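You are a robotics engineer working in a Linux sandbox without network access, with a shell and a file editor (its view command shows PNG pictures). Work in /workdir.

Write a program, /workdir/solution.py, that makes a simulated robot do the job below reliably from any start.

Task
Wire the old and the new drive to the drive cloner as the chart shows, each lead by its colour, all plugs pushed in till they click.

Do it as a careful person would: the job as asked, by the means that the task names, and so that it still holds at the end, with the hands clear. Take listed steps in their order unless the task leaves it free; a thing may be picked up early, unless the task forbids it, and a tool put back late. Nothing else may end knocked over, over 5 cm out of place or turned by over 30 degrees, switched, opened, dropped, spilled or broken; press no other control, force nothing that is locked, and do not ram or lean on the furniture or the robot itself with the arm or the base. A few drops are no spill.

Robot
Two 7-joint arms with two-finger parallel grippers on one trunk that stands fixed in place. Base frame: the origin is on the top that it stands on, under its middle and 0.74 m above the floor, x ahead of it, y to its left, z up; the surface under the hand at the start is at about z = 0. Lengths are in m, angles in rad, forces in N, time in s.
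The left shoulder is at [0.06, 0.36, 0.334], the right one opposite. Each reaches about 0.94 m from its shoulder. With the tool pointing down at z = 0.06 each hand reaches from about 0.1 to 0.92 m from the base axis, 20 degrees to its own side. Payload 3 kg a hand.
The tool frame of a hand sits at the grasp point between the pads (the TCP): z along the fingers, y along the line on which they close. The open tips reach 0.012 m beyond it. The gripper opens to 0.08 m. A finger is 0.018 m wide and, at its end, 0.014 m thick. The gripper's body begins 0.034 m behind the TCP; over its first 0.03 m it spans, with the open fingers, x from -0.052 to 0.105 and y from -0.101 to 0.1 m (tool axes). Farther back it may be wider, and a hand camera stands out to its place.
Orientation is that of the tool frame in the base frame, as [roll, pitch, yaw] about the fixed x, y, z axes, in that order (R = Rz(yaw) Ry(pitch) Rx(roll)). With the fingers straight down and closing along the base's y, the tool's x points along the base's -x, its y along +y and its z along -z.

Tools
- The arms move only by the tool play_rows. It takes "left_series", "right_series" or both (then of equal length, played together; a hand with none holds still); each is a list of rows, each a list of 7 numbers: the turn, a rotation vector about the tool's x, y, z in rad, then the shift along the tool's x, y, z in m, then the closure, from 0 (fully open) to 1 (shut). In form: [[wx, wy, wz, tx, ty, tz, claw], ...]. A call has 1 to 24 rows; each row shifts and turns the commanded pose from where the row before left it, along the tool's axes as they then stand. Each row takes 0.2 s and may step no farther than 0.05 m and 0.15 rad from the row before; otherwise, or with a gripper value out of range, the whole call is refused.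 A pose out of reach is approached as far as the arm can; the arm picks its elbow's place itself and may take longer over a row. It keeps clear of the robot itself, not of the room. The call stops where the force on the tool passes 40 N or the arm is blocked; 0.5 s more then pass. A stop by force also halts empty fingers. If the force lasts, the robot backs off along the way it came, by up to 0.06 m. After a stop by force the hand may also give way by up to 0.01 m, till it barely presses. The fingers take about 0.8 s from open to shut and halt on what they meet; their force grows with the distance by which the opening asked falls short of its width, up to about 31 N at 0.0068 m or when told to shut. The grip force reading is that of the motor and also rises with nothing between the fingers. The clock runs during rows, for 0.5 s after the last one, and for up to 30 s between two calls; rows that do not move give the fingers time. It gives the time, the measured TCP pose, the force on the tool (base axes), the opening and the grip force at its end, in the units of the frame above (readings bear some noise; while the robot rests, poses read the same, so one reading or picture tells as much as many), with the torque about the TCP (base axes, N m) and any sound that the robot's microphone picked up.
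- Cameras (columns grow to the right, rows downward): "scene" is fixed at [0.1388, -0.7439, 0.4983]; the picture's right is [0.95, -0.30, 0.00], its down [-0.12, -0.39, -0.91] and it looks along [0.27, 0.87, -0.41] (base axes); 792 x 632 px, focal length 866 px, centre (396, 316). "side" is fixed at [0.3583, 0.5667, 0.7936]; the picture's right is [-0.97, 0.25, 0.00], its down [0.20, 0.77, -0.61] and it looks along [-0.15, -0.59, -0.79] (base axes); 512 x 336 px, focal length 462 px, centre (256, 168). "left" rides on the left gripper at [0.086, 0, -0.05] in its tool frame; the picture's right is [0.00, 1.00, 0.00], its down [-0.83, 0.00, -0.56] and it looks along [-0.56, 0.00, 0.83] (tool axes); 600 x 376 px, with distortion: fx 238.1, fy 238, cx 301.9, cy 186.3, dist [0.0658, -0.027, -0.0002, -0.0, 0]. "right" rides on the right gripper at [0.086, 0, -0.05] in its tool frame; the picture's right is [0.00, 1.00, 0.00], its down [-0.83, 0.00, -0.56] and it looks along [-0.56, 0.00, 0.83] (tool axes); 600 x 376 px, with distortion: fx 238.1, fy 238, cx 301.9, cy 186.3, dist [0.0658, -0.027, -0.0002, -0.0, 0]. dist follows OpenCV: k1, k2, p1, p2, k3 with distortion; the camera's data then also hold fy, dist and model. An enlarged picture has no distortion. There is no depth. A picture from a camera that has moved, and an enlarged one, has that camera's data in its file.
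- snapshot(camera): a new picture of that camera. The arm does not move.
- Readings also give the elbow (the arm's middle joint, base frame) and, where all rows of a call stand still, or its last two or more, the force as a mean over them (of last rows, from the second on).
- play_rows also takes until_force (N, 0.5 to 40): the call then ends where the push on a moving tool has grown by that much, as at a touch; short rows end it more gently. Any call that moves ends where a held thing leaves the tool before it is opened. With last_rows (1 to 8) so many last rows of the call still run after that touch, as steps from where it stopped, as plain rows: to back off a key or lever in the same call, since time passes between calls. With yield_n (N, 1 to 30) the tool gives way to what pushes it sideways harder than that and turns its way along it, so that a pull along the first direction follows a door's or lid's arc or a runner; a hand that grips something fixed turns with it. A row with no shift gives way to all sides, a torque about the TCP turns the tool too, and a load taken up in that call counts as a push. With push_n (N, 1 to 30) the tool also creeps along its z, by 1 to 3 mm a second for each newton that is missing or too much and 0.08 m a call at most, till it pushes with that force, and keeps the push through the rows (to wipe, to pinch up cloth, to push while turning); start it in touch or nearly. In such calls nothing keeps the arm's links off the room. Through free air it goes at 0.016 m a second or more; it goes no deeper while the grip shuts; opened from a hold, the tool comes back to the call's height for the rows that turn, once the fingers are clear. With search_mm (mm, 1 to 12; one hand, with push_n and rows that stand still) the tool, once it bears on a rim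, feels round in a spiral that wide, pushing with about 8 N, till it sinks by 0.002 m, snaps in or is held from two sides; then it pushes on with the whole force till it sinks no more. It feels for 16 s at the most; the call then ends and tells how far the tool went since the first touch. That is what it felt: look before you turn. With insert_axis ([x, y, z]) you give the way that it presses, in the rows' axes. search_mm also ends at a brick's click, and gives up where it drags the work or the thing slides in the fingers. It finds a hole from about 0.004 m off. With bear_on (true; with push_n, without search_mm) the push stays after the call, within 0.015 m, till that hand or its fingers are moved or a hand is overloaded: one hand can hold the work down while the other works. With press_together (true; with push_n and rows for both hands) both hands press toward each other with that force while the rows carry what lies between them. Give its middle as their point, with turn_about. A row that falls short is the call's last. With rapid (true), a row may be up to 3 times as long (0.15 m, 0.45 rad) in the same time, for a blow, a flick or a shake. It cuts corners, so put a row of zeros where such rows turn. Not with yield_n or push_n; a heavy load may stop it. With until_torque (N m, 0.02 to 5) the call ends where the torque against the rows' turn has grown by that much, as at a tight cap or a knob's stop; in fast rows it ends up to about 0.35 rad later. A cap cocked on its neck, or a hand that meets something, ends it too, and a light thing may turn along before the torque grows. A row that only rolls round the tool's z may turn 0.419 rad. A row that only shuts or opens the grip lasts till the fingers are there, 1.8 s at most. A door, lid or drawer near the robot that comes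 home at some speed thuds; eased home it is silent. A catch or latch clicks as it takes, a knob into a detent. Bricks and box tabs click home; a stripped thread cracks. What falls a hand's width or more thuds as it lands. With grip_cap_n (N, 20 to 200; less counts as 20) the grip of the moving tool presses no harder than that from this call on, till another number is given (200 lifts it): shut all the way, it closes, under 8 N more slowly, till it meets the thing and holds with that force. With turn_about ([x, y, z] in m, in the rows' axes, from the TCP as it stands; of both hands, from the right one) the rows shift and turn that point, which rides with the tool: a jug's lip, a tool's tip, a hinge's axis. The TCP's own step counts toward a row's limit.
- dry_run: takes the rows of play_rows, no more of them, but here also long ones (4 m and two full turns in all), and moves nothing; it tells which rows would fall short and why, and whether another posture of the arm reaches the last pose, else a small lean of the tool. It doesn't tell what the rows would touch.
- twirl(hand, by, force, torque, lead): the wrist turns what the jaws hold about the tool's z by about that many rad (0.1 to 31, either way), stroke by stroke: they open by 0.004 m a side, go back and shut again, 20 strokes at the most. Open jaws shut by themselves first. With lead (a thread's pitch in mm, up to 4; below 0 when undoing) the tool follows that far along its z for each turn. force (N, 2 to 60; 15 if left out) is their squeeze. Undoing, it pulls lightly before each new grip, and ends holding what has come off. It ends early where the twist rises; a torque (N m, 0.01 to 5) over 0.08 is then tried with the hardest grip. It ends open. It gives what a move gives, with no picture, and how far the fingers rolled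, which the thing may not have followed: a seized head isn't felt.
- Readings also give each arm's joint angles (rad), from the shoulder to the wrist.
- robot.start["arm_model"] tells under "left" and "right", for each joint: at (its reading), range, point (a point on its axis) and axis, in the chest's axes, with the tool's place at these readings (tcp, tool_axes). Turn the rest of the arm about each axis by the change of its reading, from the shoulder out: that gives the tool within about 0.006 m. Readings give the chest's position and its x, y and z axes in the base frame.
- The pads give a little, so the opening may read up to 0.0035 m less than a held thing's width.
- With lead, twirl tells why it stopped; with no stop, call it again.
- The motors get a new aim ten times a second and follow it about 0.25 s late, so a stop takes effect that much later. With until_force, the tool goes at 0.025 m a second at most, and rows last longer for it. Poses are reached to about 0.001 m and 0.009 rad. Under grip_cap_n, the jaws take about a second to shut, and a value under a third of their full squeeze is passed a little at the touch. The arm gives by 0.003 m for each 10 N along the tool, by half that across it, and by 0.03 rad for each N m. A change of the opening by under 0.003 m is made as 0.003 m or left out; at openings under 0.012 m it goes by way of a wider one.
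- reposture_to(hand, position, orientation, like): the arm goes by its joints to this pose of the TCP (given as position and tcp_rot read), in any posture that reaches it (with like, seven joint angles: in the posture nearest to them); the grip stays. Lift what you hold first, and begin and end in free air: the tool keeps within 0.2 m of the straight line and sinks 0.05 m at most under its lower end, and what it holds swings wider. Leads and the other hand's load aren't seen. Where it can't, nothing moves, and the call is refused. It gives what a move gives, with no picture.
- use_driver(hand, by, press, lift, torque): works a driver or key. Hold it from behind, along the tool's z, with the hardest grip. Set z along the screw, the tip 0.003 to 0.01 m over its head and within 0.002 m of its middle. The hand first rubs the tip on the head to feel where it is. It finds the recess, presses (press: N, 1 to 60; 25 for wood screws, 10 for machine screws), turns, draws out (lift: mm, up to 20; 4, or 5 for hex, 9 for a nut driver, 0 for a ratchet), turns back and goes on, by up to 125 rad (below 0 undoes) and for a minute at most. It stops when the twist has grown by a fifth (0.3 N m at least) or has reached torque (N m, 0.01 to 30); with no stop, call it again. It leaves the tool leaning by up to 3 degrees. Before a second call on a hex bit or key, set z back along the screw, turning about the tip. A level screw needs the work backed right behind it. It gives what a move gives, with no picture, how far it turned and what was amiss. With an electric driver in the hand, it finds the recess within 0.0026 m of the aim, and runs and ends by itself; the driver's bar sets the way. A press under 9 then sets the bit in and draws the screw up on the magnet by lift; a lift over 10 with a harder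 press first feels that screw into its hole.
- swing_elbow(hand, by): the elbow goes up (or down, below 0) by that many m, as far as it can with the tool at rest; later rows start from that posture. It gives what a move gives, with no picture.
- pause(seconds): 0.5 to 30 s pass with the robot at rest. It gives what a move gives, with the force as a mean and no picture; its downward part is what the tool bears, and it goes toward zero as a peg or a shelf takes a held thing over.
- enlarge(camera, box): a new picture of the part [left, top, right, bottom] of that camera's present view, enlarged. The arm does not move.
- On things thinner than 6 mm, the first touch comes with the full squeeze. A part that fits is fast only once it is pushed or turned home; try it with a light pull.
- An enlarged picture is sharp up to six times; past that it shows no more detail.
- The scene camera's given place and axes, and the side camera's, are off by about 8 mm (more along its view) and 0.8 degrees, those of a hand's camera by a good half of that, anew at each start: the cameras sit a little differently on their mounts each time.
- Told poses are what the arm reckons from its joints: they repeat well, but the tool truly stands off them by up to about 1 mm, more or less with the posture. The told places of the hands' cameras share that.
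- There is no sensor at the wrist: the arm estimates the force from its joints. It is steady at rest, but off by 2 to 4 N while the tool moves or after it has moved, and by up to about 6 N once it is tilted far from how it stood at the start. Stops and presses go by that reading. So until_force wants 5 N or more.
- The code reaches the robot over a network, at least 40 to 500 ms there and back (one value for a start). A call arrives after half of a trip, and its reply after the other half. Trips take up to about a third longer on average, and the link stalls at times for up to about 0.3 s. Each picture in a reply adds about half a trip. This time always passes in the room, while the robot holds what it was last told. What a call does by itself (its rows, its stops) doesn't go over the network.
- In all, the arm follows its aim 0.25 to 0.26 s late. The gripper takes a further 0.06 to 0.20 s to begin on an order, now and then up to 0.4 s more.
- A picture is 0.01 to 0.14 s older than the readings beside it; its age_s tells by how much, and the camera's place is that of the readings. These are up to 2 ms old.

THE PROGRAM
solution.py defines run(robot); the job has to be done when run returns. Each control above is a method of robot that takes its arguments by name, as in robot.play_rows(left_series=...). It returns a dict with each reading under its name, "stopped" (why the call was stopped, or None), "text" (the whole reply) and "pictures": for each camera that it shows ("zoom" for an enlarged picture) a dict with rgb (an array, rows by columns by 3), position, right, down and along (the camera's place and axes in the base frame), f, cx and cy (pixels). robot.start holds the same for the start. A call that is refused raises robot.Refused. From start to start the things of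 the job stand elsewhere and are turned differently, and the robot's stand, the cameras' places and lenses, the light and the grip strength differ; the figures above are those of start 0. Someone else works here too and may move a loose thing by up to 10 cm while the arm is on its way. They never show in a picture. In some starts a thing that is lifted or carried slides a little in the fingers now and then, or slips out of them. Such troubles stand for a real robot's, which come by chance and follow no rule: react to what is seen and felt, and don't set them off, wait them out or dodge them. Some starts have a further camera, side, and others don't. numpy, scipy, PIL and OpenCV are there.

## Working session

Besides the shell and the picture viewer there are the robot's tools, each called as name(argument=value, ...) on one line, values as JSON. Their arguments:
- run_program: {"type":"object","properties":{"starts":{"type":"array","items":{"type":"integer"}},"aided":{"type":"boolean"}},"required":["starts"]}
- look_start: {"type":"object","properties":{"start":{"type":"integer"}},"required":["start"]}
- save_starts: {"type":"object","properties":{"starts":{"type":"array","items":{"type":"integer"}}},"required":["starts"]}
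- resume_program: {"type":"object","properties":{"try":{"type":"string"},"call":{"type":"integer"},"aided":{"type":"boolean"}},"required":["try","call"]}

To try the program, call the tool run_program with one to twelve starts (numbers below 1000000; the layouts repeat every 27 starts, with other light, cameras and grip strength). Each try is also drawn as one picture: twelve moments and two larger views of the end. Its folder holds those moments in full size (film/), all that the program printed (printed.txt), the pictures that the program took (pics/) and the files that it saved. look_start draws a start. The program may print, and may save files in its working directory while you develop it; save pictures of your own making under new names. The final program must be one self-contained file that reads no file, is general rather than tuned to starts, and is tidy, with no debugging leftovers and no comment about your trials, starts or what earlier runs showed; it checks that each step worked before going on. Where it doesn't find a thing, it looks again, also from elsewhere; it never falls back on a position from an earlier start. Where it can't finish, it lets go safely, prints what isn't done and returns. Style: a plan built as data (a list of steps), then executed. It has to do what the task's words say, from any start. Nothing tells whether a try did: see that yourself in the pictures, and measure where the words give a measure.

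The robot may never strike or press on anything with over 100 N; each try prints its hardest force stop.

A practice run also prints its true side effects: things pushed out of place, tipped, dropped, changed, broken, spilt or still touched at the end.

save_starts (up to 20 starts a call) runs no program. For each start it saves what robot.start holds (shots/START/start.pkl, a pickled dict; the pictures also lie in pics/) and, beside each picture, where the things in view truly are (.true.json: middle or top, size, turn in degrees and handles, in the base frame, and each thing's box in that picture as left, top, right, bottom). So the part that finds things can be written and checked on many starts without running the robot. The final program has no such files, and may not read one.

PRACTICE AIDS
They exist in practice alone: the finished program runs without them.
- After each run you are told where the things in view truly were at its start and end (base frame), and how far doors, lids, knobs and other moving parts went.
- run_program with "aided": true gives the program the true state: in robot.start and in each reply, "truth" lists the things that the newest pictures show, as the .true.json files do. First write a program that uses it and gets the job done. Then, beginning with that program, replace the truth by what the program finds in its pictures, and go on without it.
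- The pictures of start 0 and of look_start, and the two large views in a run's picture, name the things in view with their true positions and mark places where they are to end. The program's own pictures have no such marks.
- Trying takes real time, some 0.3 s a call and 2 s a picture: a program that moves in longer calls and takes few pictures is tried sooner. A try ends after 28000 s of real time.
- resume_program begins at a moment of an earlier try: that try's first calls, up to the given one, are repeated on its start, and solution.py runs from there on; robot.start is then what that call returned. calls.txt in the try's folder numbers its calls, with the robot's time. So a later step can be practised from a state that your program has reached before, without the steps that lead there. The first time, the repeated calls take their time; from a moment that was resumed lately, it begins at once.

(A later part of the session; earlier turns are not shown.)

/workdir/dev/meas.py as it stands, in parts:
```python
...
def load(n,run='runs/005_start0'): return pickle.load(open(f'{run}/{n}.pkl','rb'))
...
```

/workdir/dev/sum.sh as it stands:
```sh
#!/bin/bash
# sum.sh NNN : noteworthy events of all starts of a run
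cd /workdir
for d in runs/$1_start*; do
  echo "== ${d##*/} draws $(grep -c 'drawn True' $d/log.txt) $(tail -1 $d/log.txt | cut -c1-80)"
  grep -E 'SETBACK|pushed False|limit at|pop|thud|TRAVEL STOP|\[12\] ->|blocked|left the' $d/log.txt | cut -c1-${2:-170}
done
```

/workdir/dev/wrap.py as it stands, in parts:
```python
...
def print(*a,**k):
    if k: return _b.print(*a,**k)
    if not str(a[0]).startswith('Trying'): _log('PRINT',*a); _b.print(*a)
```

run_program(starts=[1001,2002,3003,4004,5005,6006,7007,8008,9009,10010,11011,12012])

```text
start 1001: the program ran to its end; ended at 996 s after 609 calls; force stops 0; side effects: none; picture: runs/019_start1001/film.png
truly, at the start (base frame, m): yellow power lead middle [0.223, 0.093, 0.003]; yellow plug middle [0.321, 0.128, 0.005], turned -96.0 degrees; yellow plug middle [0.311, 0.038, 0.005], turned -96.0 degrees; red data lead middle [0.2, 0.194, 0.003]; red plug middle [0.254, 0.281, 0.005], turned -58.0 degrees; red plug middle [0.303, 0.205, 0.005], turned -58.0 degrees; blue data lead middle [0.233, -0.256, 0.003]; blue plug middle [0.324, -0.209, 0.005], turned -89.0 degrees; blue plug middle [0.326, -0.299, 0.005], turned -89.0 degrees; green power lead middle [0.189, -0.126, 0.003]; green plug middle [0.259, -0.051, 0.005], turned -68.0 degrees; green plug middle [0.292, -0.135, 0.005], turned -68.0 degrees; wiring chart middle [0.59, 0.01, 0.133], turned -89.0 degrees
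truly, at the end (base frame, m): yellow power lead middle [0.262, 0.119, 0.019]; yellow plug middle [0.352, 0.17, 0.036], turned -88.0 degrees; yellow plug middle [0.352, 0.072, 0.036], turned -89.0 degrees; red data lead middle [0.274, 0.128, 0.027]; red plug middle [0.352, 0.23, 0.037], turned -90.0 degrees; red plug middle [0.352, 0.026, 0.036], turned -92.0 degrees; blue data lead middle [0.274, -0.128, 0.027]; blue plug middle [0.352, -0.025, 0.036], turned -89.0 degrees; blue plug middle [0.352, -0.23, 0.037], turned -90.0 degrees; green power lead middle [0.262, -0.12, 0.02]; green plug middle [0.352, -0.072, 0.036], turned -90.0 degrees; green plug middle [0.352, -0.17, 0.036], turned -91.0 degrees; thumb nut middle [0.185, -0.696, 0.102], turned -90.0 degrees; fan guard middle [0.165, -0.676, 0.091], turned -90.0 degrees; new filter middle [0.165, -0.676, 0.083], turned -90.0 degrees; leaflet middle [0.444, -0.7, 0.133], turned -90.0 degrees
All plugs are in.

start 2002: the program ran to its end; ended at 726 s after 534 calls; force stops 1, the hardest at 40 N; side effects: none; picture: runs/019_start2002/film.png
truly, at the start (base frame, m): yellow power lead middle [0.254, 0.071, 0.003]; yellow plug middle [0.35, 0.109, 0.005], turned -94.0 degrees; yellow plug middle [0.344, 0.019, 0.005], turned -94.0 degrees; red data lead middle [0.251, 0.249, 0.003]; red plug middle [0.352, 0.232, 0.005], turned -126.0 degrees; red plug middle [0.3, 0.158, 0.005], turned -126.0 degrees; blue data lead middle [0.192, -0.147, 0.004]; blue plug middle [0.294, -0.148, 0.005], turned -118.0 degrees; blue plug middle [0.255, -0.229, 0.005], turned -116.0 degrees; green power lead middle [0.219, -0.103, 0.003]; green plug middle [0.27, -0.014, 0.005], turned -56.0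 degrees; green plug middle [0.322, -0.088, 0.005], turned -57.0 degrees; wiring chart middle [0.64, 0.018, 0.133], turned -88.0 degrees
truly, at the end (base frame, m): yellow power lead middle [0.312, 0.121, 0.019]; yellow plug middle [0.402, 0.17, 0.036], turned -90.0 degrees; yellow plug middle [0.402, 0.072, 0.036], turned -90.0 degrees; red data lead middle [0.324, 0.128, 0.026]; red plug middle [0.402, 0.23, 0.036], turned -89.0 degrees; red plug middle [0.402, 0.025, 0.036], turned -90.0 degrees; blue data lead middle [0.324, -0.127, 0.024]; blue plug middle [0.402, -0.025, 0.036], turned -90.0 degrees; blue plug middle [0.402, -0.23, 0.036], turned -91.0 degrees; green power lead middle [0.312, -0.12, 0.023]; green plug middle [0.402, -0.072, 0.036], turned -90.0 degrees; green plug middle [0.403, -0.17, 0.036], turned -90.0 degrees; thumb nut middle [0.235, -0.696, 0.102], turned -90.0 degrees; thumb nut middle [0.195, -0.656, 0.102], turned -90.0 degrees; fan guard middle [0.215, -0.676, 0.091], turned -90.0 degrees; new filter middle [0.215, -0.676, 0.083], turned -90.0 degrees
All plugs are in.

start 3003: the program ran to its end; ended at 564 s after 399 calls; force stops 0; side effects: none; picture: runs/019_start3003/film.png
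truly, at the start (base frame, m): yellow power lead middle [0.256, 0.019, 0.003]; yellow plug middle [0.339, 0.08, 0.005], turned -79.0 degrees; yellow plug middle [0.356, -0.008, 0.005], turned -79.0 degrees; red data lead middle [0.153, 0.177, 0.003]; red plug middle [0.249, 0.212, 0.005], turned -96.0 degrees; red plug middle [0.24, 0.122, 0.005], turned -96.0 degrees; blue data lead middle [0.273, -0.222, 0.003]; blue plug middle [0.369, -0.17, 0.005], turned -96.0 degrees; blue plug middle [0.36, -0.259, 0.005], turned -96.0 degrees; green power lead middle [0.188, -0.113, 0.003]; green plug middle [0.284, -0.077, 0.005], turned -95.0 degrees; green plug middle [0.276, -0.167, 0.005], turned -95.0 degrees; wiring chart middle [0.644, -0.05, 0.133], turned -90.0 degrees
truly, at the end (base frame, m): yellow power lead middle [0.312, 0.07, 0.02]; yellow plug middle [0.402, 0.12, 0.036], turned -90.0 degrees; yellow plug middle [0.402, 0.022, 0.037], turned -89.0 degrees; red data lead middle [0.325, 0.079, 0.027]; red plug middle [0.402, 0.18, 0.036], turned -89.0 degrees; red plug middle [0.402, -0.025, 0.036], turned -90.0 degrees; blue data lead middle [0.325, -0.184, 0.023]; blue plug middle [0.402, -0.075, 0.036], turned -89.0 degrees; blue plug middle [0.402, -0.28, 0.036], turned -91.0 degrees; green power lead middle [0.312, -0.171, 0.022]; green plug middle [0.402, -0.122, 0.036], turned -90.0 degrees; green plug middle [0.402, -0.22, 0.036], turned -90.0 degrees; thumb nut middle [0.235, -0.746, 0.102], turned -90.0 degrees; thumb nut middle [0.195, -0.706, 0.102], turned -90.0 degrees; fan guard middle [0.215, -0.726, 0.091], turned -90.0 degrees; new filter middle [0.215, -0.726, 0.083], turned -90.0 degrees
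All plugs are in.

start 4004: the program ran to its end; ended at 721 s after 515 calls; force stops 0; side effects: none; picture: runs/019_start4004/film.png
truly, at the start (base frame, m): yellow power lead middle [0.219, 0.102, 0.003]; yellow plug middle [0.319, 0.126, 0.005], turned -102.0 degrees; yellow plug middle [0.3, 0.038, 0.005], turned -102.0 degrees; red data lead middle [0.134, 0.164, 0.003]; red plug middle [0.233, 0.193, 0.005], turned -100.0 degrees; red plug middle [0.218, 0.103, 0.006], turned -100.0 degrees; blue data lead middle [0.111, -0.149, 0.003]; blue plug middle [0.177, -0.069, 0.005], turned -65.0 degrees; blue plug middle [0.212, -0.149, 0.005], turned -63.0 degrees; green power lead middle [0.204, -0.061, 0.003]; green plug middle [0.293, -0.01, 0.005], turned -85.0 degrees; green plug middle [0.299, -0.1, 0.005], turned -86.0 degrees; wiring chart middle [0.594, -0.014, 0.133], turned -89.0 degrees
truly, at the end (base frame, m): yellow power lead middle [0.262, 0.121, 0.02]; yellow plug middle [0.352, 0.17, 0.036], turned -90.0 degrees; yellow plug middle [0.352, 0.072, 0.036], turned -90.0 degrees; red data lead middle [0.275, 0.125, 0.027]; red plug middle [0.352, 0.23, 0.036], turned -90.0 degrees; red plug middle [0.352, 0.025, 0.036], turned -90.0 degrees; blue data lead middle [0.274, -0.128, 0.023]; blue plug middle [0.352, -0.025, 0.036], turned -89.0 degrees; blue plug middle [0.352, -0.23, 0.036], turned -91.0 degrees; green power lead middle [0.261, -0.118, 0.022]; green plug middle [0.352, -0.072, 0.036], turned -90.0 degrees; green plug middle [0.352, -0.17, 0.036], turned -90.0 degrees; thumb nut middle [0.185, -0.696, 0.102], turned -90.0 degrees; thumb nut middle [0.145, -0.656, 0.102], turned -90.0 degrees; fan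 guard middle [0.165, -0.676, 0.091], turned -90.0 degrees; new filter middle [0.165, -0.676, 0.083], turned -90.0 degrees
All plugs are in.

start 5005: the program ran to its end; ended at 846 s after 534 calls; force stops 0; side effects: none; picture: runs/019_start5005/film.png
truly, at the start (base frame, m): yellow power lead middle [0.277, 0.057, 0.003]; yellow plug middle [0.37, 0.102, 0.005], turned -90.0 degrees; yellow plug middle [0.37, 0.012, 0.005], turned -90.0 degrees; red data lead middle [0.231, 0.233, 0.003]; red plug middle [0.312, 0.295, 0.005], turned -78.0 degrees; red plug middle [0.331, 0.207, 0.005], turned -78.0 degrees; blue data lead middle [0.276, -0.176, 0.006]; blue plug middle [0.356, -0.109, 0.005], turned -77.0 degrees; blue plug middle [0.375, -0.197, 0.005], turned -77.0 degrees; green power lead middle [0.196, -0.091, 0.003]; green plug middle [0.288, -0.044, 0.005], turned -88.0 degrees; green plug middle [0.29, -0.133, 0.005], turned -88.0 degrees; wiring chart middle [0.646, -0.001, 0.133], turned -90.0 degrees
truly, at the end (base frame, m): yellow power lead middle [0.312, 0.121, 0.019]; yellow plug middle [0.402, 0.17, 0.036], turned -90.0 degrees; yellow plug middle [0.402, 0.072, 0.036], turned -90.0 degrees; red data lead middle [0.324, 0.129, 0.026]; red plug middle [0.402, 0.23, 0.036], turned -89.0 degrees; red plug middle [0.402, 0.025, 0.036], turned -90.0 degrees; blue data lead middle [0.324, -0.129, 0.025]; blue plug middle [0.402, -0.026, 0.037], turned -89.0 degrees; blue plug middle [0.402, -0.23, 0.036], turned -92.0 degrees; green power lead middle [0.311, -0.12, 0.026]; green plug middle [0.402, -0.072, 0.036], turned -91.0 degrees; green plug middle [0.402, -0.17, 0.036], turned -90.0 degrees; thumb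 nut middle [0.235, -0.696, 0.102], turned -90.0 degrees; thumb nut middle [0.195, -0.656, 0.102], turned -90.0 degrees; fan guard middle [0.215, -0.676, 0.091], turned -90.0 degrees; new filter middle [0.215, -0.676, 0.083], turned -90.0 degrees
All plugs are in.

start 6006: the program ran to its end; ended at 782 s after 533 calls; force stops 0; side effects: none; picture: runs/019_start6006/film.png
truly, at the start (base frame, m): yellow power lead middle [0.276, -0.015, 0.003]; yellow plug middle [0.348, 0.059, 0.005], turned -70.0 degrees; yellow plug middle [0.379, -0.025, 0.005], turned -70.0 degrees; red data lead middle [0.258, 0.163, 0.003]; red plug middle [0.341, 0.224, 0.005], turned -79.0 degrees; red plug middle [0.358, 0.136, 0.005], turned -79.0 degrees; blue data lead middle [0.271, -0.195, 0.003]; blue plug middle [0.366, -0.153, 0.005], turned -92.0 degrees; blue plug middle [0.362, -0.243, 0.005], turned -92.0 degrees; green power lead middle [0.21, -0.099, 0.003]; green plug middle [0.313, -0.091, 0.005], turned -111.0 degrees; green plug middle [0.279, -0.175, 0.006], turned -111.0 degrees; wiring chart middle [0.646, -0.043, 0.133], turned -89.0 degrees
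truly, at the end (base frame, m): yellow power lead middle [0.312, 0.071, 0.019]; yellow plug middle [0.402, 0.12, 0.036], turned -90.0 degrees; yellow plug middle [0.402, 0.022, 0.036], turned -90.0 degrees; red data lead middle [0.324, 0.078, 0.027]; red plug middle [0.402, 0.18, 0.036], turned -90.0 degrees; red plug middle [0.402, -0.025, 0.037], turned -90.0 degrees; blue data lead middle [0.324, -0.177, 0.021]; blue plug middle [0.402, -0.075, 0.036], turned -88.0 degrees; blue plug middle [0.402, -0.279, 0.036], turned -92.0 degrees; green power lead middle [0.313, -0.17, 0.02]; green plug middle [0.402, -0.122, 0.036], turned -90.0 degrees; green plug middle [0.402, -0.22, 0.036], turned -90.0 degrees; thumb nut middle [0.235, -0.746, 0.102], turned -90.0 degrees; thumb nut middle [0.195, -0.706, 0.102], turned -90.0 degrees; fan guard middle [0.215, -0.726, 0.091], turned -90.0 degrees; new filter middle [0.215, -0.726, 0.083], turned -90.0 degrees
All plugs are in.

start 7007: the program ran to its end; ended at 939 s after 644 calls; force stops 0; side effects: none; picture: runs/019_start7007/film.png
truly, at the start (base frame, m): yellow power lead middle [0.166, -0.014, 0.003]; yellow plug middle [0.244, 0.053, 0.005], turned -75.0 degrees; yellow plug middle [0.267, -0.034, 0.005], turned -75.0 degrees; red data lead middle [0.196, 0.163, 0.003]; red plug middle [0.262, 0.242, 0.005], turned -66.0 degrees; red plug middle [0.299, 0.16, 0.005], turned -66.0 degrees; blue data lead middle [0.191, -0.193, 0.003]; blue plug middle [0.278, -0.137, 0.005], turned -83.0 degrees; blue plug middle [0.288, -0.226, 0.005], turned -83.0 degrees; green power lead middle [0.246, -0.064, 0.004]; green plug middle [0.338, -0.022, 0.005], turned -91.0 degrees; green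 plug middle [0.336, -0.112, 0.005], turned -91.0 degrees; wiring chart middle [0.598, -0.038, 0.133], turned -90.0 degrees
truly, at the end (base frame, m): yellow power lead middle [0.262, 0.071, 0.019]; yellow plug middle [0.352, 0.12, 0.036], turned -90.0 degrees; yellow plug middle [0.352, 0.022, 0.036], turned -90.0 degrees; red data lead middle [0.275, 0.079, 0.026]; red plug middle [0.352, 0.18, 0.036], turned -88.0 degrees; red plug middle [0.353, -0.025, 0.036], turned -90.0 degrees; blue data lead middle [0.275, -0.177, 0.022]; blue plug middle [0.352, -0.075, 0.036], turned -89.0 degrees; blue plug middle [0.353, -0.28, 0.036], turned -90.0 degrees; green power lead middle [0.263, -0.174, 0.022]; green plug middle [0.353, -0.122, 0.036], turned -90.0 degrees; green plug middle [0.352, -0.22, 0.036], turned -90.0 degrees; thumb nut middle [0.185, -0.746, 0.102], turned -90.0 degrees; thumb nut middle [0.145, -0.706, 0.102], turned -90.0 degrees; fan guard middle [0.165, -0.726, 0.091], turned -90.0 degrees; new filter middle [0.165, -0.726, 0.083], turned -90.0 degrees
All plugs are in.

start 8008: the program ran to its end; ended at 640 s after 405 calls; force stops 0; side effects: none; picture: runs/019_start8008/film.png
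truly, at the start (base frame, m): yellow power lead middle [0.222, 0.027, 0.003]; yellow plug middle [0.313, 0.078, 0.005], turned -81.0 degrees; yellow plug middle [0.315, -0.002, 0.005], turned -80.0 degrees; red data lead middle [0.148, 0.194, 0.003]; red plug middle [0.25, 0.182, 0.005], turned -122.0 degrees; red plug middle [0.202, 0.106, 0.005], turned -122.0 degrees; blue data lead middle [0.268, -0.15, 0.003]; blue plug middle [0.368, -0.172, 0.005], turned -128.0 degrees; blue plug middle [0.313, -0.243, 0.005], turned -128.0 degrees; green power lead middle [0.202, -0.082, 0.004]; green plug middle [0.297, -0.064, 0.005], turned -107.0 degrees; green plug middle [0.286, -0.149, 0.005], turned -106.0 degrees; wiring chart middle [0.64, -0.033, 0.133], turned -90.0 degrees
truly, at the end (base frame, m): yellow power lead middle [0.312, 0.071, 0.02]; yellow plug middle [0.402, 0.12, 0.036], turned -90.0 degrees; yellow plug middle [0.402, 0.022, 0.036], turned -90.0 degrees; red data lead middle [0.324, 0.077, 0.027]; red plug middle [0.402, 0.18, 0.036], turned -89.0 degrees; red plug middle [0.402, -0.025, 0.036], turned -90.0 degrees; blue data lead middle [0.325, -0.174, 0.018]; blue plug middle [0.402, -0.076, 0.036], turned -88.0 degrees; blue plug middle [0.402, -0.279, 0.036], turned -94.0 degrees; green power lead middle [0.312, -0.171, 0.021]; green plug middle [0.402, -0.122, 0.036], turned -90.0 degrees; green plug middle [0.402, -0.22, 0.036], turned -89.0 degrees; thumb nut middle [0.235, -0.746, 0.102], turned -90.0 degrees; thumb nut middle [0.195, -0.706, 0.102], turned -90.0 degrees; fan guard middle [0.215, -0.726, 0.091], turned -90.0 degrees; new filter middle [0.215, -0.726, 0.083], turned -90.0 degrees
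All plugs are in.

start 9009: the program ran to its end; ended at 980 s after 565 calls; force stops 0; side effects: none; picture: runs/019_start9009/film.png
truly, at the start (base frame, m): yellow power lead middle [0.208, 0.063, 0.003]; yellow plug middle [0.286, 0.13, 0.005], turned -75.0 degrees; yellow plug middle [0.309, 0.043, 0.005], turned -75.0 degrees; red data lead middle [0.294, 0.204, 0.003]; red plug middle [0.394, 0.228, 0.005], turned -103.0 degrees; red plug middle [0.374, 0.14, 0.005], turned -103.0 degrees; blue data lead middle [0.278, -0.212, 0.003]; blue plug middle [0.38, -0.2, 0.005], turned -109.0 degrees; blue plug middle [0.351, -0.285, 0.005], turned -109.0 degrees; green power lead middle [0.275, -0.014, 0.003]; green plug middle [0.368, 0.04, 0.005], turned -92.0 degrees; green plug middle [0.364, -0.05, 0.005], turned -92.0 degrees; wiring chart middle [0.646, -0.016, 0.133], turned -89.0 degrees
truly, at the end (base frame, m): yellow power lead middle [0.312, 0.126, 0.02]; yellow plug middle [0.402, 0.17, 0.036], turned -90.0 degrees; yellow plug middle [0.402, 0.073, 0.036], turned -92.0 degrees; red data lead middle [0.324, 0.126, 0.022]; red plug middle [0.402, 0.23, 0.036], turned -88.0 degrees; red plug middle [0.402, 0.026, 0.036], turned -91.0 degrees; blue data lead middle [0.324, -0.127, 0.027]; blue plug middle [0.402, -0.025, 0.037], turned -90.0 degrees; blue plug middle [0.402, -0.23, 0.036], turned -91.0 degrees; green power lead middle [0.313, -0.13, 0.019]; green plug middle [0.402, -0.072, 0.036], turned -90.0 degrees; green plug middle [0.403, -0.17, 0.036], turned -90.0 degrees; thumb nut middle [0.235, -0.696, 0.102], turned -90.0 degrees; thumb nut middle [0.195, -0.656, 0.102], turned -90.0 degrees; fan guard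 middle [0.215, -0.676, 0.091], turned -90.0 degrees; new filter middle [0.215, -0.676, 0.083], turned -90.0 degrees
All plugs are in.

start 10010: the program ran to its end; ended at 979 s after 593 calls; force stops 0; side effects: none; picture: runs/019_start10010/film.png
truly, at the start (base frame, m): yellow power lead middle [0.25, 0.081, 0.003]; yellow plug middle [0.353, 0.068, 0.005], turned -123.0 degrees; yellow plug middle [0.303, -0.007, 0.005], turned -123.0 degrees; red data lead middle [0.276, 0.287, 0.003]; red plug middle [0.378, 0.272, 0.005], turned -124.0 degrees; red plug middle [0.327, 0.198, 0.005], turned -124.0 degrees; blue data lead middle [0.272, -0.36, 0.003]; blue plug middle [0.346, -0.288, 0.005], turned -72.0 degrees; blue plug middle [0.374, -0.374, 0.005], turned -72.0 degrees; green power lead middle [0.297, -0.071, 0.003]; green plug middle [0.394, -0.033, 0.005], turned -95.0 degrees; green plug middle [0.386, -0.122, 0.005], turned -95.0 degrees; wiring chart middle [0.648, -0.052, 0.133], turned -90.0 degrees
truly, at the end (base frame, m): yellow power lead middle [0.312, 0.071, 0.02]; yellow plug middle [0.402, 0.12, 0.036], turned -89.0 degrees; yellow plug middle [0.402, 0.022, 0.036], turned -90.0 degrees; red data lead middle [0.325, 0.079, 0.027]; red plug middle [0.402, 0.18, 0.036], turned -89.0 degrees; red plug middle [0.402, -0.025, 0.037], turned -90.0 degrees; blue data lead middle [0.324, -0.177, 0.027]; blue plug middle [0.402, -0.075, 0.036], turned -90.0 degrees; blue plug middle [0.402, -0.28, 0.036], turned -91.0 degrees; green power lead middle [0.312, -0.173, 0.02]; green plug middle [0.403, -0.122, 0.036], turned -90.0 degrees; green plug middle [0.403, -0.22, 0.036], turned -90.0 degrees; thumb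 nut middle [0.235, -0.746, 0.102], turned -90.0 degrees; thumb nut middle [0.195, -0.706, 0.102], turned -90.0 degrees; fan guard middle [0.215, -0.726, 0.091], turned -90.0 degrees; new filter middle [0.215, -0.726, 0.083], turned -90.0 degrees
All plugs are in.

start 11011: the program ran to its end; ended at 802 s after 490 calls; force stops 0; side effects: none; picture: runs/019_start11011/film.png
truly, at the start (base frame, m): yellow power lead middle [0.239, 0.023, 0.003]; yellow plug middle [0.333, 0.066, 0.005], turned -92.0 degrees; yellow plug middle [0.33, -0.024, 0.005], turned -92.0 degrees; red data lead middle [0.252, 0.144, 0.003]; red plug middle [0.325, 0.216, 0.005], turned -71.0 degrees; red plug middle [0.354, 0.131, 0.005], turned -71.0 degrees; blue data lead middle [0.303, -0.389, 0.003]; blue plug middle [0.363, -0.305, 0.005], turned -61.0 degrees; blue plug middle [0.406, -0.384, 0.005], turned -61.0 degrees; green power lead middle [0.202, -0.068, 0.003]; green plug middle [0.304, -0.082, 0.005], turned -123.0 degrees; green plug middle [0.254, -0.157, 0.005], turned -123.0 degrees; wiring chart middle [0.644, -0.05, 0.133], turned -90.0 degrees
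truly, at the end (base frame, m): yellow power lead middle [0.312, 0.071, 0.019]; yellow plug middle [0.402, 0.12, 0.036], turned -90.0 degrees; yellow plug middle [0.402, 0.022, 0.036], turned -90.0 degrees; red data lead middle [0.325, 0.079, 0.026]; red plug middle [0.402, 0.18, 0.036], turned -90.0 degrees; red plug middle [0.402, -0.025, 0.036], turned -90.0 degrees; blue data lead middle [0.324, -0.178, 0.027]; blue plug middle [0.402, -0.076, 0.036], turned -89.0 degrees; blue plug middle [0.402, -0.28, 0.036], turned -90.0 degrees; green power lead middle [0.312, -0.171, 0.018]; green plug middle [0.402, -0.122, 0.036], turned -89.0 degrees; green plug middle [0.402, -0.22, 0.035], turned -90.0 degrees; thumb nut middle [0.235, -0.746, 0.102], turned -90.0 degrees; thumb nut middle [0.195, -0.706, 0.102], turned -90.0 degrees; fan guard middle [0.215, -0.726, 0.091], turned -90.0 degrees; new filter middle [0.215, -0.726, 0.083], turned -90.0 degrees
All plugs are in.

start 12012: the program ran to its end; ended at 677 s after 453 calls; force stops 0; side effects: none; picture: runs/019_start12012/film.png
truly, at the start (base frame, m): yellow power lead middle [0.192, 0.118, 0.004]; yellow plug middle [0.277, 0.177, 0.005], turned -81.0 degrees; yellow plug middle [0.29, 0.083, 0.005], turned -83.0 degrees; red data lead middle [0.254, 0.186, 0.003]; red plug middle [0.344, 0.235, 0.005], turned -88.0 degrees; red plug middle [0.349, 0.146, 0.005], turned -86.0 degrees; blue data lead middle [0.274, -0.223, 0.003]; blue plug middle [0.343, -0.147, 0.005], turned -69.0 degrees; blue plug middle [0.376, -0.231, 0.005], turned -69.0 degrees; green power lead middle [0.22, -0.01, 0.003]; green plug middle [0.312, 0.037, 0.005], turned -88.0 degrees; green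 plug middle [0.314, -0.053, 0.005], turned -88.0 degrees; wiring chart middle [0.645, 0.052, 0.133], turned -90.0 degrees
truly, at the end (base frame, m): yellow power lead middle [0.312, 0.168, 0.021]; yellow plug middle [0.402, 0.22, 0.036], turned -90.0 degrees; yellow plug middle [0.401, 0.122, 0.036], turned -89.0 degrees; red data lead middle [0.325, 0.176, 0.022]; red plug middle [0.402, 0.279, 0.036], turned -88.0 degrees; red plug middle [0.402, 0.075, 0.036], turned -90.0 degrees; blue data lead middle [0.324, -0.077, 0.026]; blue plug middle [0.402, 0.025, 0.036], turned -90.0 degrees; blue plug middle [0.402, -0.18, 0.036], turned -91.0 degrees; green power lead middle [0.312, -0.071, 0.02]; green plug middle [0.402, -0.022, 0.036], turned -89.0 degrees; green plug middle [0.402, -0.12, 0.036], turned -90.0 degrees; thumb nut middle [0.235, -0.646, 0.102], turned -90.0 degrees; thumb nut middle [0.195, -0.606, 0.102], turned -90.0 degrees; fan guard middle [0.215, -0.626, 0.091], turned -90.0 degrees; new filter middle [0.215, -0.626, 0.083], turned -90.0 degrees
All plugs are in.
```

```bash
cd /workdir && dev/sum.sh 019 220
```

```text
== 019_start1001 draws 7 [605 t=996] PRINT All plugs are in.
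[432 t=719] SETBACK in travel the left arm does not reach [ 0.231 -0.239  0.095]
[448 t=742] SETBACK in travel the left arm does not reach [ 0.231 -0.239  0.095]
[464 t=765] SETBACK in travel the left arm does not reach [ 0.231 -0.239  0.095]
[480 t=789] SETBACK in travel the left arm does not reach [ 0.231 -0.239  0.095]
== 019_start10010 draws 9 [593 t=978] PRINT All plugs are in.
== 019_start11011 draws 5 [490 t=802] PRINT All plugs are in.
== 019_start12012 draws 4 [453 t=677] PRINT All plugs are in.
== 019_start2002 draws 7 [534 t=726] PRINT All plugs are in.
[490 t=675]   play right [7] -> row 4 (right hand): the force on the tool passed its limit at 40 N (the readings are from after the stop) None [271.1, -20.5, 13.2] F [0.2, -0.1, -0.6] w 0.0361 []
== 019_start3003 draws 2 [399 t=564] PRINT All plugs are in.
[109 t=141]   pushed False short [-3.3, 0.0, 3.4]
== 019_start4004 draws 6 [515 t=721] PRINT All plugs are in.
== 019_start5005 draws 6 [534 t=846] PRINT All plugs are in.
[125 t=177]   play right [12] -> row 6 (right hand): the held thing left the tool None [307.3, 128.7, 64.3] F [0.4, 0.2, 0.4] w 0.0 []
[125 t=177] SETBACK in plug_in the right arm stopped in row 6 (right hand): the held thing left the tool; the commanded pose is now the measured one
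== 019_start6006 draws 6 [533 t=782] PRINT All plugs are in.
[437 t=649] SETBACK in take the fingers close to 0.0153 m on the green lead
== 019_start7007 draws 10 [643 t=938] PRINT All plugs are in.
[549 t=798] SETBACK in travel the left arm does not reach [0.169 0.086 0.16 ]
== 019_start8008 draws 2 [405 t=640] PRINT All plugs are in.
== 019_start9009 draws 8 [565 t=980] PRINT All plugs are in.
```

```bash
cd /workdir && awk -F'[[ ]' '$2>=395 && $2<=520' runs/019_start1001/log.txt | grep -v '\]        [rygb]' | cut -c1-230 | head -70; echo; sed -n '425,436p' runs/019_start1001/calls.txt | cut -c1-400
```

```text
[398 t=660] survey left [389, 392, 395, 398]
[398 t=660]   ways [(4, 'unease 0.042 clash 0.0', 'left'), (7, 'unease 0.026 clash 0.0', 'left')] awkward []
[398 t=660] DRAW [('blue', 0), ('blue', 1)] True
[398 t=660]        option blue [276.2, -211.4, 6.6] slack 0.000 grip 0.0 place 6.9 [192.1, -181.4, 13.5] yaw 0 lean 4
[398 t=660]        option blue [276.2, -211.4, 6.6] slack 0.010 grip 0.6 place 5.1 [136.0, -130.6, 13.5] yaw 0 lean -0
[398 t=660]        option blue [276.2, -211.4, 6.6] slack 0.020 grip 0.8 place 5.2 [126.1, -130.2, 13.5] yaw -1 lean -0
[398 t=660]        option blue [276.2, -211.4, 6.6] slack 0.040 grip 1.3 place 5.9 [106.2, -138.9, 13.5] yaw -2 lean -0
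[398 t=660]        option blue [276.2, -211.4, 6.6] slack 0.060 grip 1.8 place 7.9 [96.3, -146.7, 13.5] yaw -2 lean -0
[398 t=660]        option blue [276.2, -211.4, 6.6] slack 0.010 grip 2.0 place 5.0 [136.0, -130.6, 13.5] yaw -180 lean -0
[398 t=660]        option blue [276.2, -211.4, 6.6] slack 0.020 grip 2.3 place 5.2 [126.1, -130.2, 13.5] yaw 179 lean -0
[398 t=660]        option blue [276.2, -211.4, 6.6] slack 0.040 grip 2.8 place 5.9 [106.2, -138.9, 13.5] yaw 178 lean -0
[398 t=660]        option blue [276.2, -211.4, 6.6] slack 0.060 grip 3.3 place 7.9 [96.3, -146.7, 13.5] yaw 178 lean -0
[398 t=660]        option blue [287.0, -260.1, 6.7] slack 0.000 grip 0.0 place 8.6 [253.1, -261.2, 13.5] yaw 0 lean 6
[398 t=660]        option blue [287.0, -260.1, 6.7] slack 0.010 grip 0.6 place inf None
[398 t=660]        option blue [287.0, -260.1, 6.7] slack 0.020 grip 0.8 place inf None
[398 t=660]        option blue [287.0, -260.1, 6.7] slack 0.020 grip 2.3 place inf None
[398 t=660] take left blue [276.2, -211.4, 6.6] yaw -2 pitch -0 roll 7 m0.98 tool [246.2, -210.3, 12.5] yaw -2 lean -0 clash 0.0 cost 0.6 slack 0.010 strain 0.000
[401 t=667]   fit 401 blue [274.7, -211.5, 6.4] yaw -2 pitch -0 roll 1 m1.00 moved [-1.5, -0.3, -0.2]
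[405 t=675]   took w 0.0025 [244.1, -211.3, 12.8] yaw -2 lean 0 [1.264, 0.689, -0.003, 1.984, 0.0, 0.466, 1.223]
[413 t=691]   drawn True [135.8, -130.1, 95.6] yaw -0 lean 0
[426 t=707] survey left [417, 420, 423, 426]
[426 t=707]   ways [(4, 'unease 0.006 clash 0.0', 'left'), (7, 'unease 0.000 clash 0.0', 'left')] awkward []
[426 t=707] PLUG into 7
[426 t=707] take left blue [232.8, -238.8, 6.1] yaw 3 pitch 4 roll 6 m0.96 tool [228.8, -239.0, 13.3] yaw 3 lean 8 clash 0.0 cost 0.0 slack 0.000 strain 0.017
[432 t=719] SETBACK in travel the left arm does not reach [ 0.231 -0.239  0.095]
[432 t=719] == connect blue 1 attempt 1
[444 t=733] survey left [435, 438, 441, 444]
[444 t=733]   ways [(4, 'unease 0.007 clash 0.0', 'left'), (7, 'unease 0.000 clash 3.0', 'left')] awkward [1]
[444 t=733] DRAW [('blue', 1)] False
[444 t=733]        option blue [232.6, -239.0, 6.2] slack 0.000 grip 3.0 place 0.2 [238.5, -219.1, 13.5] yaw 0 lean 5
[444 t=733] take left blue [232.6, -239.0, 6.2] yaw 1 pitch 1 roll 6 m0.98 tool [228.6, -239.1, 13.3] yaw 1 lean 5 clash 3.0 cost 3.0 slack 0.000 strain 0.018
[448 t=742] SETBACK in travel the left arm does not reach [ 0.231 -0.239  0.095]
[448 t=742] == connect blue 1 attempt 2
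[460 t=756] survey left [451, 454, 457, 460]
[460 t=756]   ways [(4, 'unease 0.007 clash 0.0', 'left'), (7, 'unease 0.000 clash 6.0', 'left')] awkward [1]
[460 t=756] DRAW [('blue', 1)] False
[460 t=756]        option blue [232.8, -239.4, 5.6] slack 0.000 grip 6.0 place 0.2 [238.8, -219.5, 13.5] yaw 0 lean 5
[460 t=756] take left blue [232.8, -239.4, 5.6] yaw 1 pitch 1 roll 7 m0.97 tool [228.8, -239.5, 13.3] yaw 1 lean 5 clash 6.0 cost 6.0 slack 0.000 strain 0.018
[464 t=765] SETBACK in travel the left arm does not reach [ 0.231 -0.239  0.095]
[464 t=765] == connect blue 1 attempt 3
[476 t=780] survey left [467, 470, 473, 476]
[476 t=780]   ways [(4, 'unease 0.007 clash 0.0', 'left'), (7, 'unease 0.000 clash 9.0', 'left')] awkward [1]
[476 t=780] DRAW [('blue', 1)] False
[476 t=780]        option blue [232.6, -239.0, 5.9] slack 0.000 grip 9.0 place 0.2 [238.6, -219.1, 13.5] yaw 0 lean 6
[476 t=780] take left blue [232.6, -239.0, 5.9] yaw 2 pitch 2 roll 5 m0.92 tool [228.6, -239.1, 13.3] yaw 2 lean 6 clash 9.0 cost 9.0 slack 0.000 strain 0.017
[480 t=789] SETBACK in travel the left arm does not reach [ 0.231 -0.239  0.095]
[480 t=789] == connect blue 1 attempt 4
[492 t=803] survey left [483, 486, 489, 492]
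[492 t=803]   ways [(4, 'unease 0.007 clash 0.0', 'left'), (7, 'unease 0.000 clash 12.0', 'left')] awkward [1]
[492 t=803] DRAW [('blue', 1)] False
[492 t=803]        option blue [232.8, -239.2, 5.9] slack 0.000 grip 12.0 place 0.2 [238.7, -219.2, 13.5] yaw 0 lean 4
[492 t=803] take left blue [232.8, -239.2, 5.9] yaw 1 pitch -0 roll 6 m0.97 tool [228.8, -239.2, 13.3] yaw 1 lean 4 clash 12.0 cost 12.0 slack 0.000 strain 0.017
[495 t=810]   fit 495 blue [231.7, -238.9, 5.9] yaw 1 pitch -0 roll 1 m1.00 moved [-1.1, 0.3, -0.1]
[499 t=818]   took w 0.0161 [227.5, -238.9, 13.5] yaw 1 lean 4 [1.358, 0.73, -0.052, 1.904, -0.061, 0.494, 1.384]
[507 t=832]   drawn True [238.5, -219.2, 95.4] yaw 0 lean 4
[520 t=846] survey left [511, 514, 517, 520]
[520 t=846]   ways [(4, 'unease 0.000 clash 0.0', 'left'), (7, 'unease 0.000 clash 0.0', 'left')] awkward []
[520 t=846] PLUG into 4
[520 t=846] take left blue [171.2, -122.0, 5.4] yaw 24 pitch 3 roll 2 m0.96 tool [167.5, -123.7, 13.3] yaw 24 lean 7 clash 0.0 cost 0.0 slack 0.000 strain 0.000

425 707.7 s enlarge
426 713.4 s play_rows
427 714.4 s play_rows
428 715.4 s play_rows
429 716.5 s play_rows
430 717.5 s play_rows
431 718.6 s play_rows
432 720.5 s reposture_to
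433 721.9 s play_rows
434 722.2 s enlarge
435 724.4 s reposture_to
436 725.5 s play_rows
```

```bash
cd /workdir && awk -F'[[ ]' '$2>=470 && $2<=505' runs/019_start2002/log.txt | cut -c1-250 | head -50; echo; sed -n '486,496p' runs/019_start2002/calls.txt | cut -c1-400
```

```text
[471 t=650]   fit 471 green [402.5, -169.4, 36.1] yaw 0 pitch 1 roll -0 m1.00 moved [0.1, 0.2, 0.1]
[471 t=650] == connect green 2 attempt 0
[484 t=663] survey right [475, 478, 481, 484]
[484 t=663]        red [402.8, 25.6, 37.0] yaw 0 pitch -0 roll -2 m0.98
[484 t=663]        red [402.8, 229.9, 37.1] yaw -1 pitch 5 roll -1 m0.92
[484 t=663]        yellow [402.6, 72.9, 36.3] yaw 1 pitch -0 roll -0 m0.93
[484 t=663]        yellow [402.5, 170.6, 37.5] yaw 1 pitch -1 roll 10 m0.93
[484 t=663]        green [274.9, -16.8, 5.4] yaw 61 pitch 1 roll -5 m1.00
[484 t=663]        green [403.2, -169.1, 36.5] yaw 0 pitch -0 roll -2 m0.99
[484 t=663]        blue [403.3, -229.4, 35.7] yaw -1 pitch 0 roll 2 m1.00
[484 t=663]        blue [403.4, -24.4, 36.7] yaw -0 pitch 1 roll -8 m0.96
[484 t=663]   ways [(5, 'unease 0.000 clash 0.0', 'right')] awkward []
[484 t=663] PLUG into 5
[484 t=663] take right green [274.9, -16.8, 5.4] yaw 61 pitch 1 roll -5 m1.00 tool [272.9, -20.3, 13.3] yaw 61 lean 5 clash 0.0 cost 0.0 slack 0.000 strain 0.000
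[487 t=669]   fit 487 green [274.0, -17.1, 4.9] yaw 61 pitch 1 roll 0 m1.00 moved [-0.7, 0.7, -0.5]
[490 t=675]   play right [7] -> row 4 (right hand): the force on the tool passed its limit at 40 N (the readings are from after the stop) None [271.1, -20.5, 13.2] F [0.2, -0.1, -0.6] w 0.0361 []
[491 t=676]   took w 0.0241 [271.1, -20.5, 13.1] yaw 61 lean 5 [0.998, 0.4, 0.009, 2.705, -0.024, -0.045, -0.03]
[495 t=686]   fit 495 green [383.6, -70.9, 36.1] yaw 0 pitch -1 roll -0 m0.93 moved [-0.2, 0.2, 0.1]
[495 t=686]   hold [-3.6, 0.2, 8.4] pitch -5.1 rim None
[497 t=691]   play right [30, 4] -> row 5 (right hand): SANK snap [398.7, -71.8, 44.2] F [-1.9, 0.7, -1.9] w 0.0241 [[0.0067, 0.0004, 0.0003]]
[497 t=691]   pushed True short [0.5, -0.0, -0.3]
[502 t=696]   fit 502 green [402.0, -72.0, 36.2] yaw 0 pitch 0 roll -0 m1.00 moved [-0.2, -0.4, -0.0]

486 669.4 s play_rows
487 669.4 s enlarge
488 671.1 s play_rows
489 673.1 s play_rows
490 674.7 s play_rows
491 675.6 s play_rows
492 677.2 s play_rows
493 684.0 s play_rows
494 685.7 s play_rows
495 685.7 s enlarge
496 686.7 s play_rows
```

```bash
cd /workdir && python - <<'E'
import pickle
s=pickle.load(open('shots/0/start.pkl','rb'))
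for side in ('left','right'):
    m=s['arm_model'][side]
    print(side, m if not isinstance(m,dict) else {k:v for k,v in m.items()})
E
echo; grep -h 'took w' runs/01[6-9]_start*/log.txt | sed -E 's/.*took w [0-9.]+ \[[^,]*, [^,]*, ([0-9.-]*)\].*/\1/' | sort -n | awk '{a[NR]=$1} END{print NR,a[1],a[int(NR*0.05)],a[int(NR*.25)],a[int(NR*.5)],a[int(NR*.75)],a[int(NR*.95)],a[NR]}'; grep -h 'play.*\[7\]' runs/01[89]_start*/log.txt | cut -c1-200 | head -40
```

```text
left {'at': [0.25604, -0.08849, 0.12671, 2.29284, 0.01414, 0.93637, 0.3735], 'range': [[-2.86234, 2.86234], [-1.72788, 1.72788], [-2.86234, 2.86234], [0.10472, 3.03687], [-2.86234, 2.86234], [-0.57596, 3.12414], [-3.64774, 2.07694]], 'point': [[0.06, 0.36, 0.0], [0.06, 0.36, 0.0], [0.033, 0.3671, 0.3148], [0.1092, 0.3363, 0.322], [0.4422, 0.2044, 0.1609], [0.4422, 0.2044, 0.1609], [0.5242, 0.1722, 0.0539]], 'axis': [[0.0, 0.0, -1.0], [0.2533, 0.9674, 0.0], [0.0855, -0.0224, -0.9961], [0.373, 0.9278, 0.0112], [-0.7498, 0.2943, 0.5926], [0.3652, 0.9309, -0.0002], [-0.0001, 0.0003, 1.0]], 'slides': [False, False, False, False, False, False, False], 'tcp': [0.5242, 0.1722, -0.0461], 'tool_axes': [[-1.0, 0.0003, -0.0001], [0.0003, 1.0, -0.0003], [0.0001, -0.0003, -1.0]]}
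right {'at': [0.26215, -0.20839, 0.11659, 2.34241, 0.0281, 1.00601, 0.36041], 'range': [[-2.86234, 2.86234], [-1.72788, 1.72788], [-2.86234, 2.86234], [0.10472, 3.03687], [-2.86234, 2.86234], [-0.57596, 3.12414], [-3.64774, 2.07694]], 'point': [[0.06, -0.36, 0.0], [0.06, -0.36, 0.0], [-0.0031, -0.3769, 0.3092], [0.0718, -0.3469, 0.3262], [0.4158, -0.2145, 0.1904], [0.4158, -0.2145, 0.1904], [0.4981, -0.1834, 0.0834]], 'axis': [[0.0, 0.0, 1.0], [-0.2592, 0.9658, 0.0], [-0.1998, -0.0536, 0.9784], [-0.3673, 0.9298, -0.0241], [0.7904, 0.2984, -0.535], [-0.3534, 0.9355, -0.0003], [0.0003, -0.0002, -1.0]], 'slides': [False, False, False, False, False, False, False], 'tcp': [0.4982, -0.1835, -0.0166], 'tool_axes': [[-1.0, -0.0008, -0.0003], [-0.0008, 1.0, -0.0002], [0.0003, -0.0002, -1.0]]}

566 11.7 12.3 12.8 13.2 13.6 14.2 22.5
[295 t=416]   play left [7] -> row 4 (left hand): TOUCH None [270.3, -83.2, 16.7] F [0.5, -1.1, 3.3] w 0.016 []
[320 t=452]   play right [7] -> row 4 (right hand): TOUCH None [271.7, -84.9, 13.5] F [0.5, 0.9, -0.8] w 0.0278 []
[352 t=515]   play right [7] -> row 4 (right hand): TOUCH None [350.9, -432.9, 12.4] F [-0.9, -0.4, -1.0] w 0.0157 []
[67 t=77]   play right [7] -> row 2 (right hand): TOUCH None [278.9, 8.4, 17.7] F [0.4, -0.8, 0.6] w 0.0238 []
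[154 t=205]   play right [7] -> row 4 (right hand): TOUCH None [351.3, -48.9, 12.2] F [-0.7, -0.1, 0.6] w 0.0163 []
[200 t=294]   play left [7] -> row 3 (left hand): TOUCH None [216.1, 93.6, 16.9] F [0.4, 0.6, 1.4] w 0.0162 []
[527 t=807]   play right [7] -> row 4 (right hand): TOUCH None [241.0, -108.4, 13.8] F [1.1, -1.9, -0.3] w 0.0284 []
[290 t=384]   play left [7] -> row 3 (left hand): TOUCH None [249.2, -160.8, 23.4] F [-0.3, 0.2, 1.4] w 0.0241 []
[318 t=418]   play left [7] -> row 2 (left hand): TOUCH None [251.2, -131.5, 22.7] F [-1.3, 0.7, 1.7] w 0.0241 []
[97 t=162]   play right [7] -> row 4 (right hand): TOUCH None [353.5, -5.1, 12.7] F [1.5, 1.5, 1.9] w 0.0358 []
[163 t=288]   play left [7] -> row 3 (left hand): TOUCH None [230.7, 119.2, 12.9] F [-0.5, -1.2, -0.1] w 0.0162 []
[190 t=340]   play left [7] -> row 4 (left hand): TOUCH None [212.4, 86.3, 13.9] F [-0.2, -0.9, 2.9] w 0.0283 []
[195 t=351]   play left [7] -> row 4 (left hand): TOUCH None [223.8, 107.4, 13.8] F [-1.2, -0.4, 0.9] w 0.016 []
[167 t=260]   play right [7] -> row 4 (right hand): TOUCH None [268.3, 224.0, 17.0] F [1.1, 0.2, 2.5] w 0.0158 []
[526 t=860]   play left [7] -> row 4 (left hand): TOUCH None [166.8, -123.3, 13.9] F [-0.6, -1.3, 0.9] w 0.0283 []
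[245 t=382]   play right [7] -> row 4 (right hand): TOUCH None [346.9, -193.8, 13.4] F [-1.2, -0.1, 1.8] w 0.0361 []
[163 t=238]   play right [7] -> row 2 (right hand): TOUCH None [289.2, 16.4, 17.1] F [0.3, -2.2, 1.8] w 0.0239 []
[284 t=385]   play left [7] -> row 2 (left hand): TOUCH None [216.3, -156.0, 22.2] F [0.0, -0.3, -0.4] w 0.0027 []
[311 t=420]   play left [7] -> row 2 (left hand): TOUCH None [253.7, -137.7, 22.5] F [0.5, -0.9, 0.4] w 0.0241 []
[339 t=457]   play left [7] -> row 3 (left hand): TOUCH None [229.5, -88.0, 21.7] F [0.3, -1.2, 0.6] w 0.0158 []
[362 t=487]   play left [7] -> row 4 (left hand): TOUCH None [208.8, -93.6, 15.6] F [0.9, 0.9, 3.8] w 0.0158 []
[490 t=675]   play right [7] -> row 4 (right hand): the force on the tool passed its limit at 40 N (the readings are from after the stop) None [271.1, -20.5, 13.2] F [0.2, -0.1, -0.6] w 0.0361 []
[126 t=156]   play left [7] -> row 4 (left hand): TOUCH None [288.0, -10.3, 13.3] F [0.4, -0.6, 1.0] w 0.0363 []
[304 t=459]   play right [7] -> row 1 (right hand): TOUCH None [208.6, 115.2, 13.6] F [-1.4, 2.0, 2.1] w 0.0334 []
[229 t=322]   play right [7] -> row 4 (right hand): TOUCH None [238.1, 133.3, 16.9] F [0.9, 0.5, 0.6] w 0.0159 []
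[460 t=681]   play left [7] -> row 4 (left hand): TOUCH None [260.9, -178.7, 12.2] F [2.2, 1.9, 1.6] w 0.0159 []
[218 t=310]   play left [7] -> row 2 (left hand): TOUCH None [177.4, -80.7, 17.3] F [0.8, 0.6, 1.4] w 0.0239 []
[280 t=406]   play right [7] -> row 3 (right hand): TOUCH None [207.2, -97.6, 17.3] F [-2.1, -0.6, 1.9] w 0.0242 []
[222 t=376]   play left [7] -> row 1 (left hand): TOUCH None [269.4, 49.0, 13.4] F [-0.1, 0.1, 0.1] w 0.024 []
```

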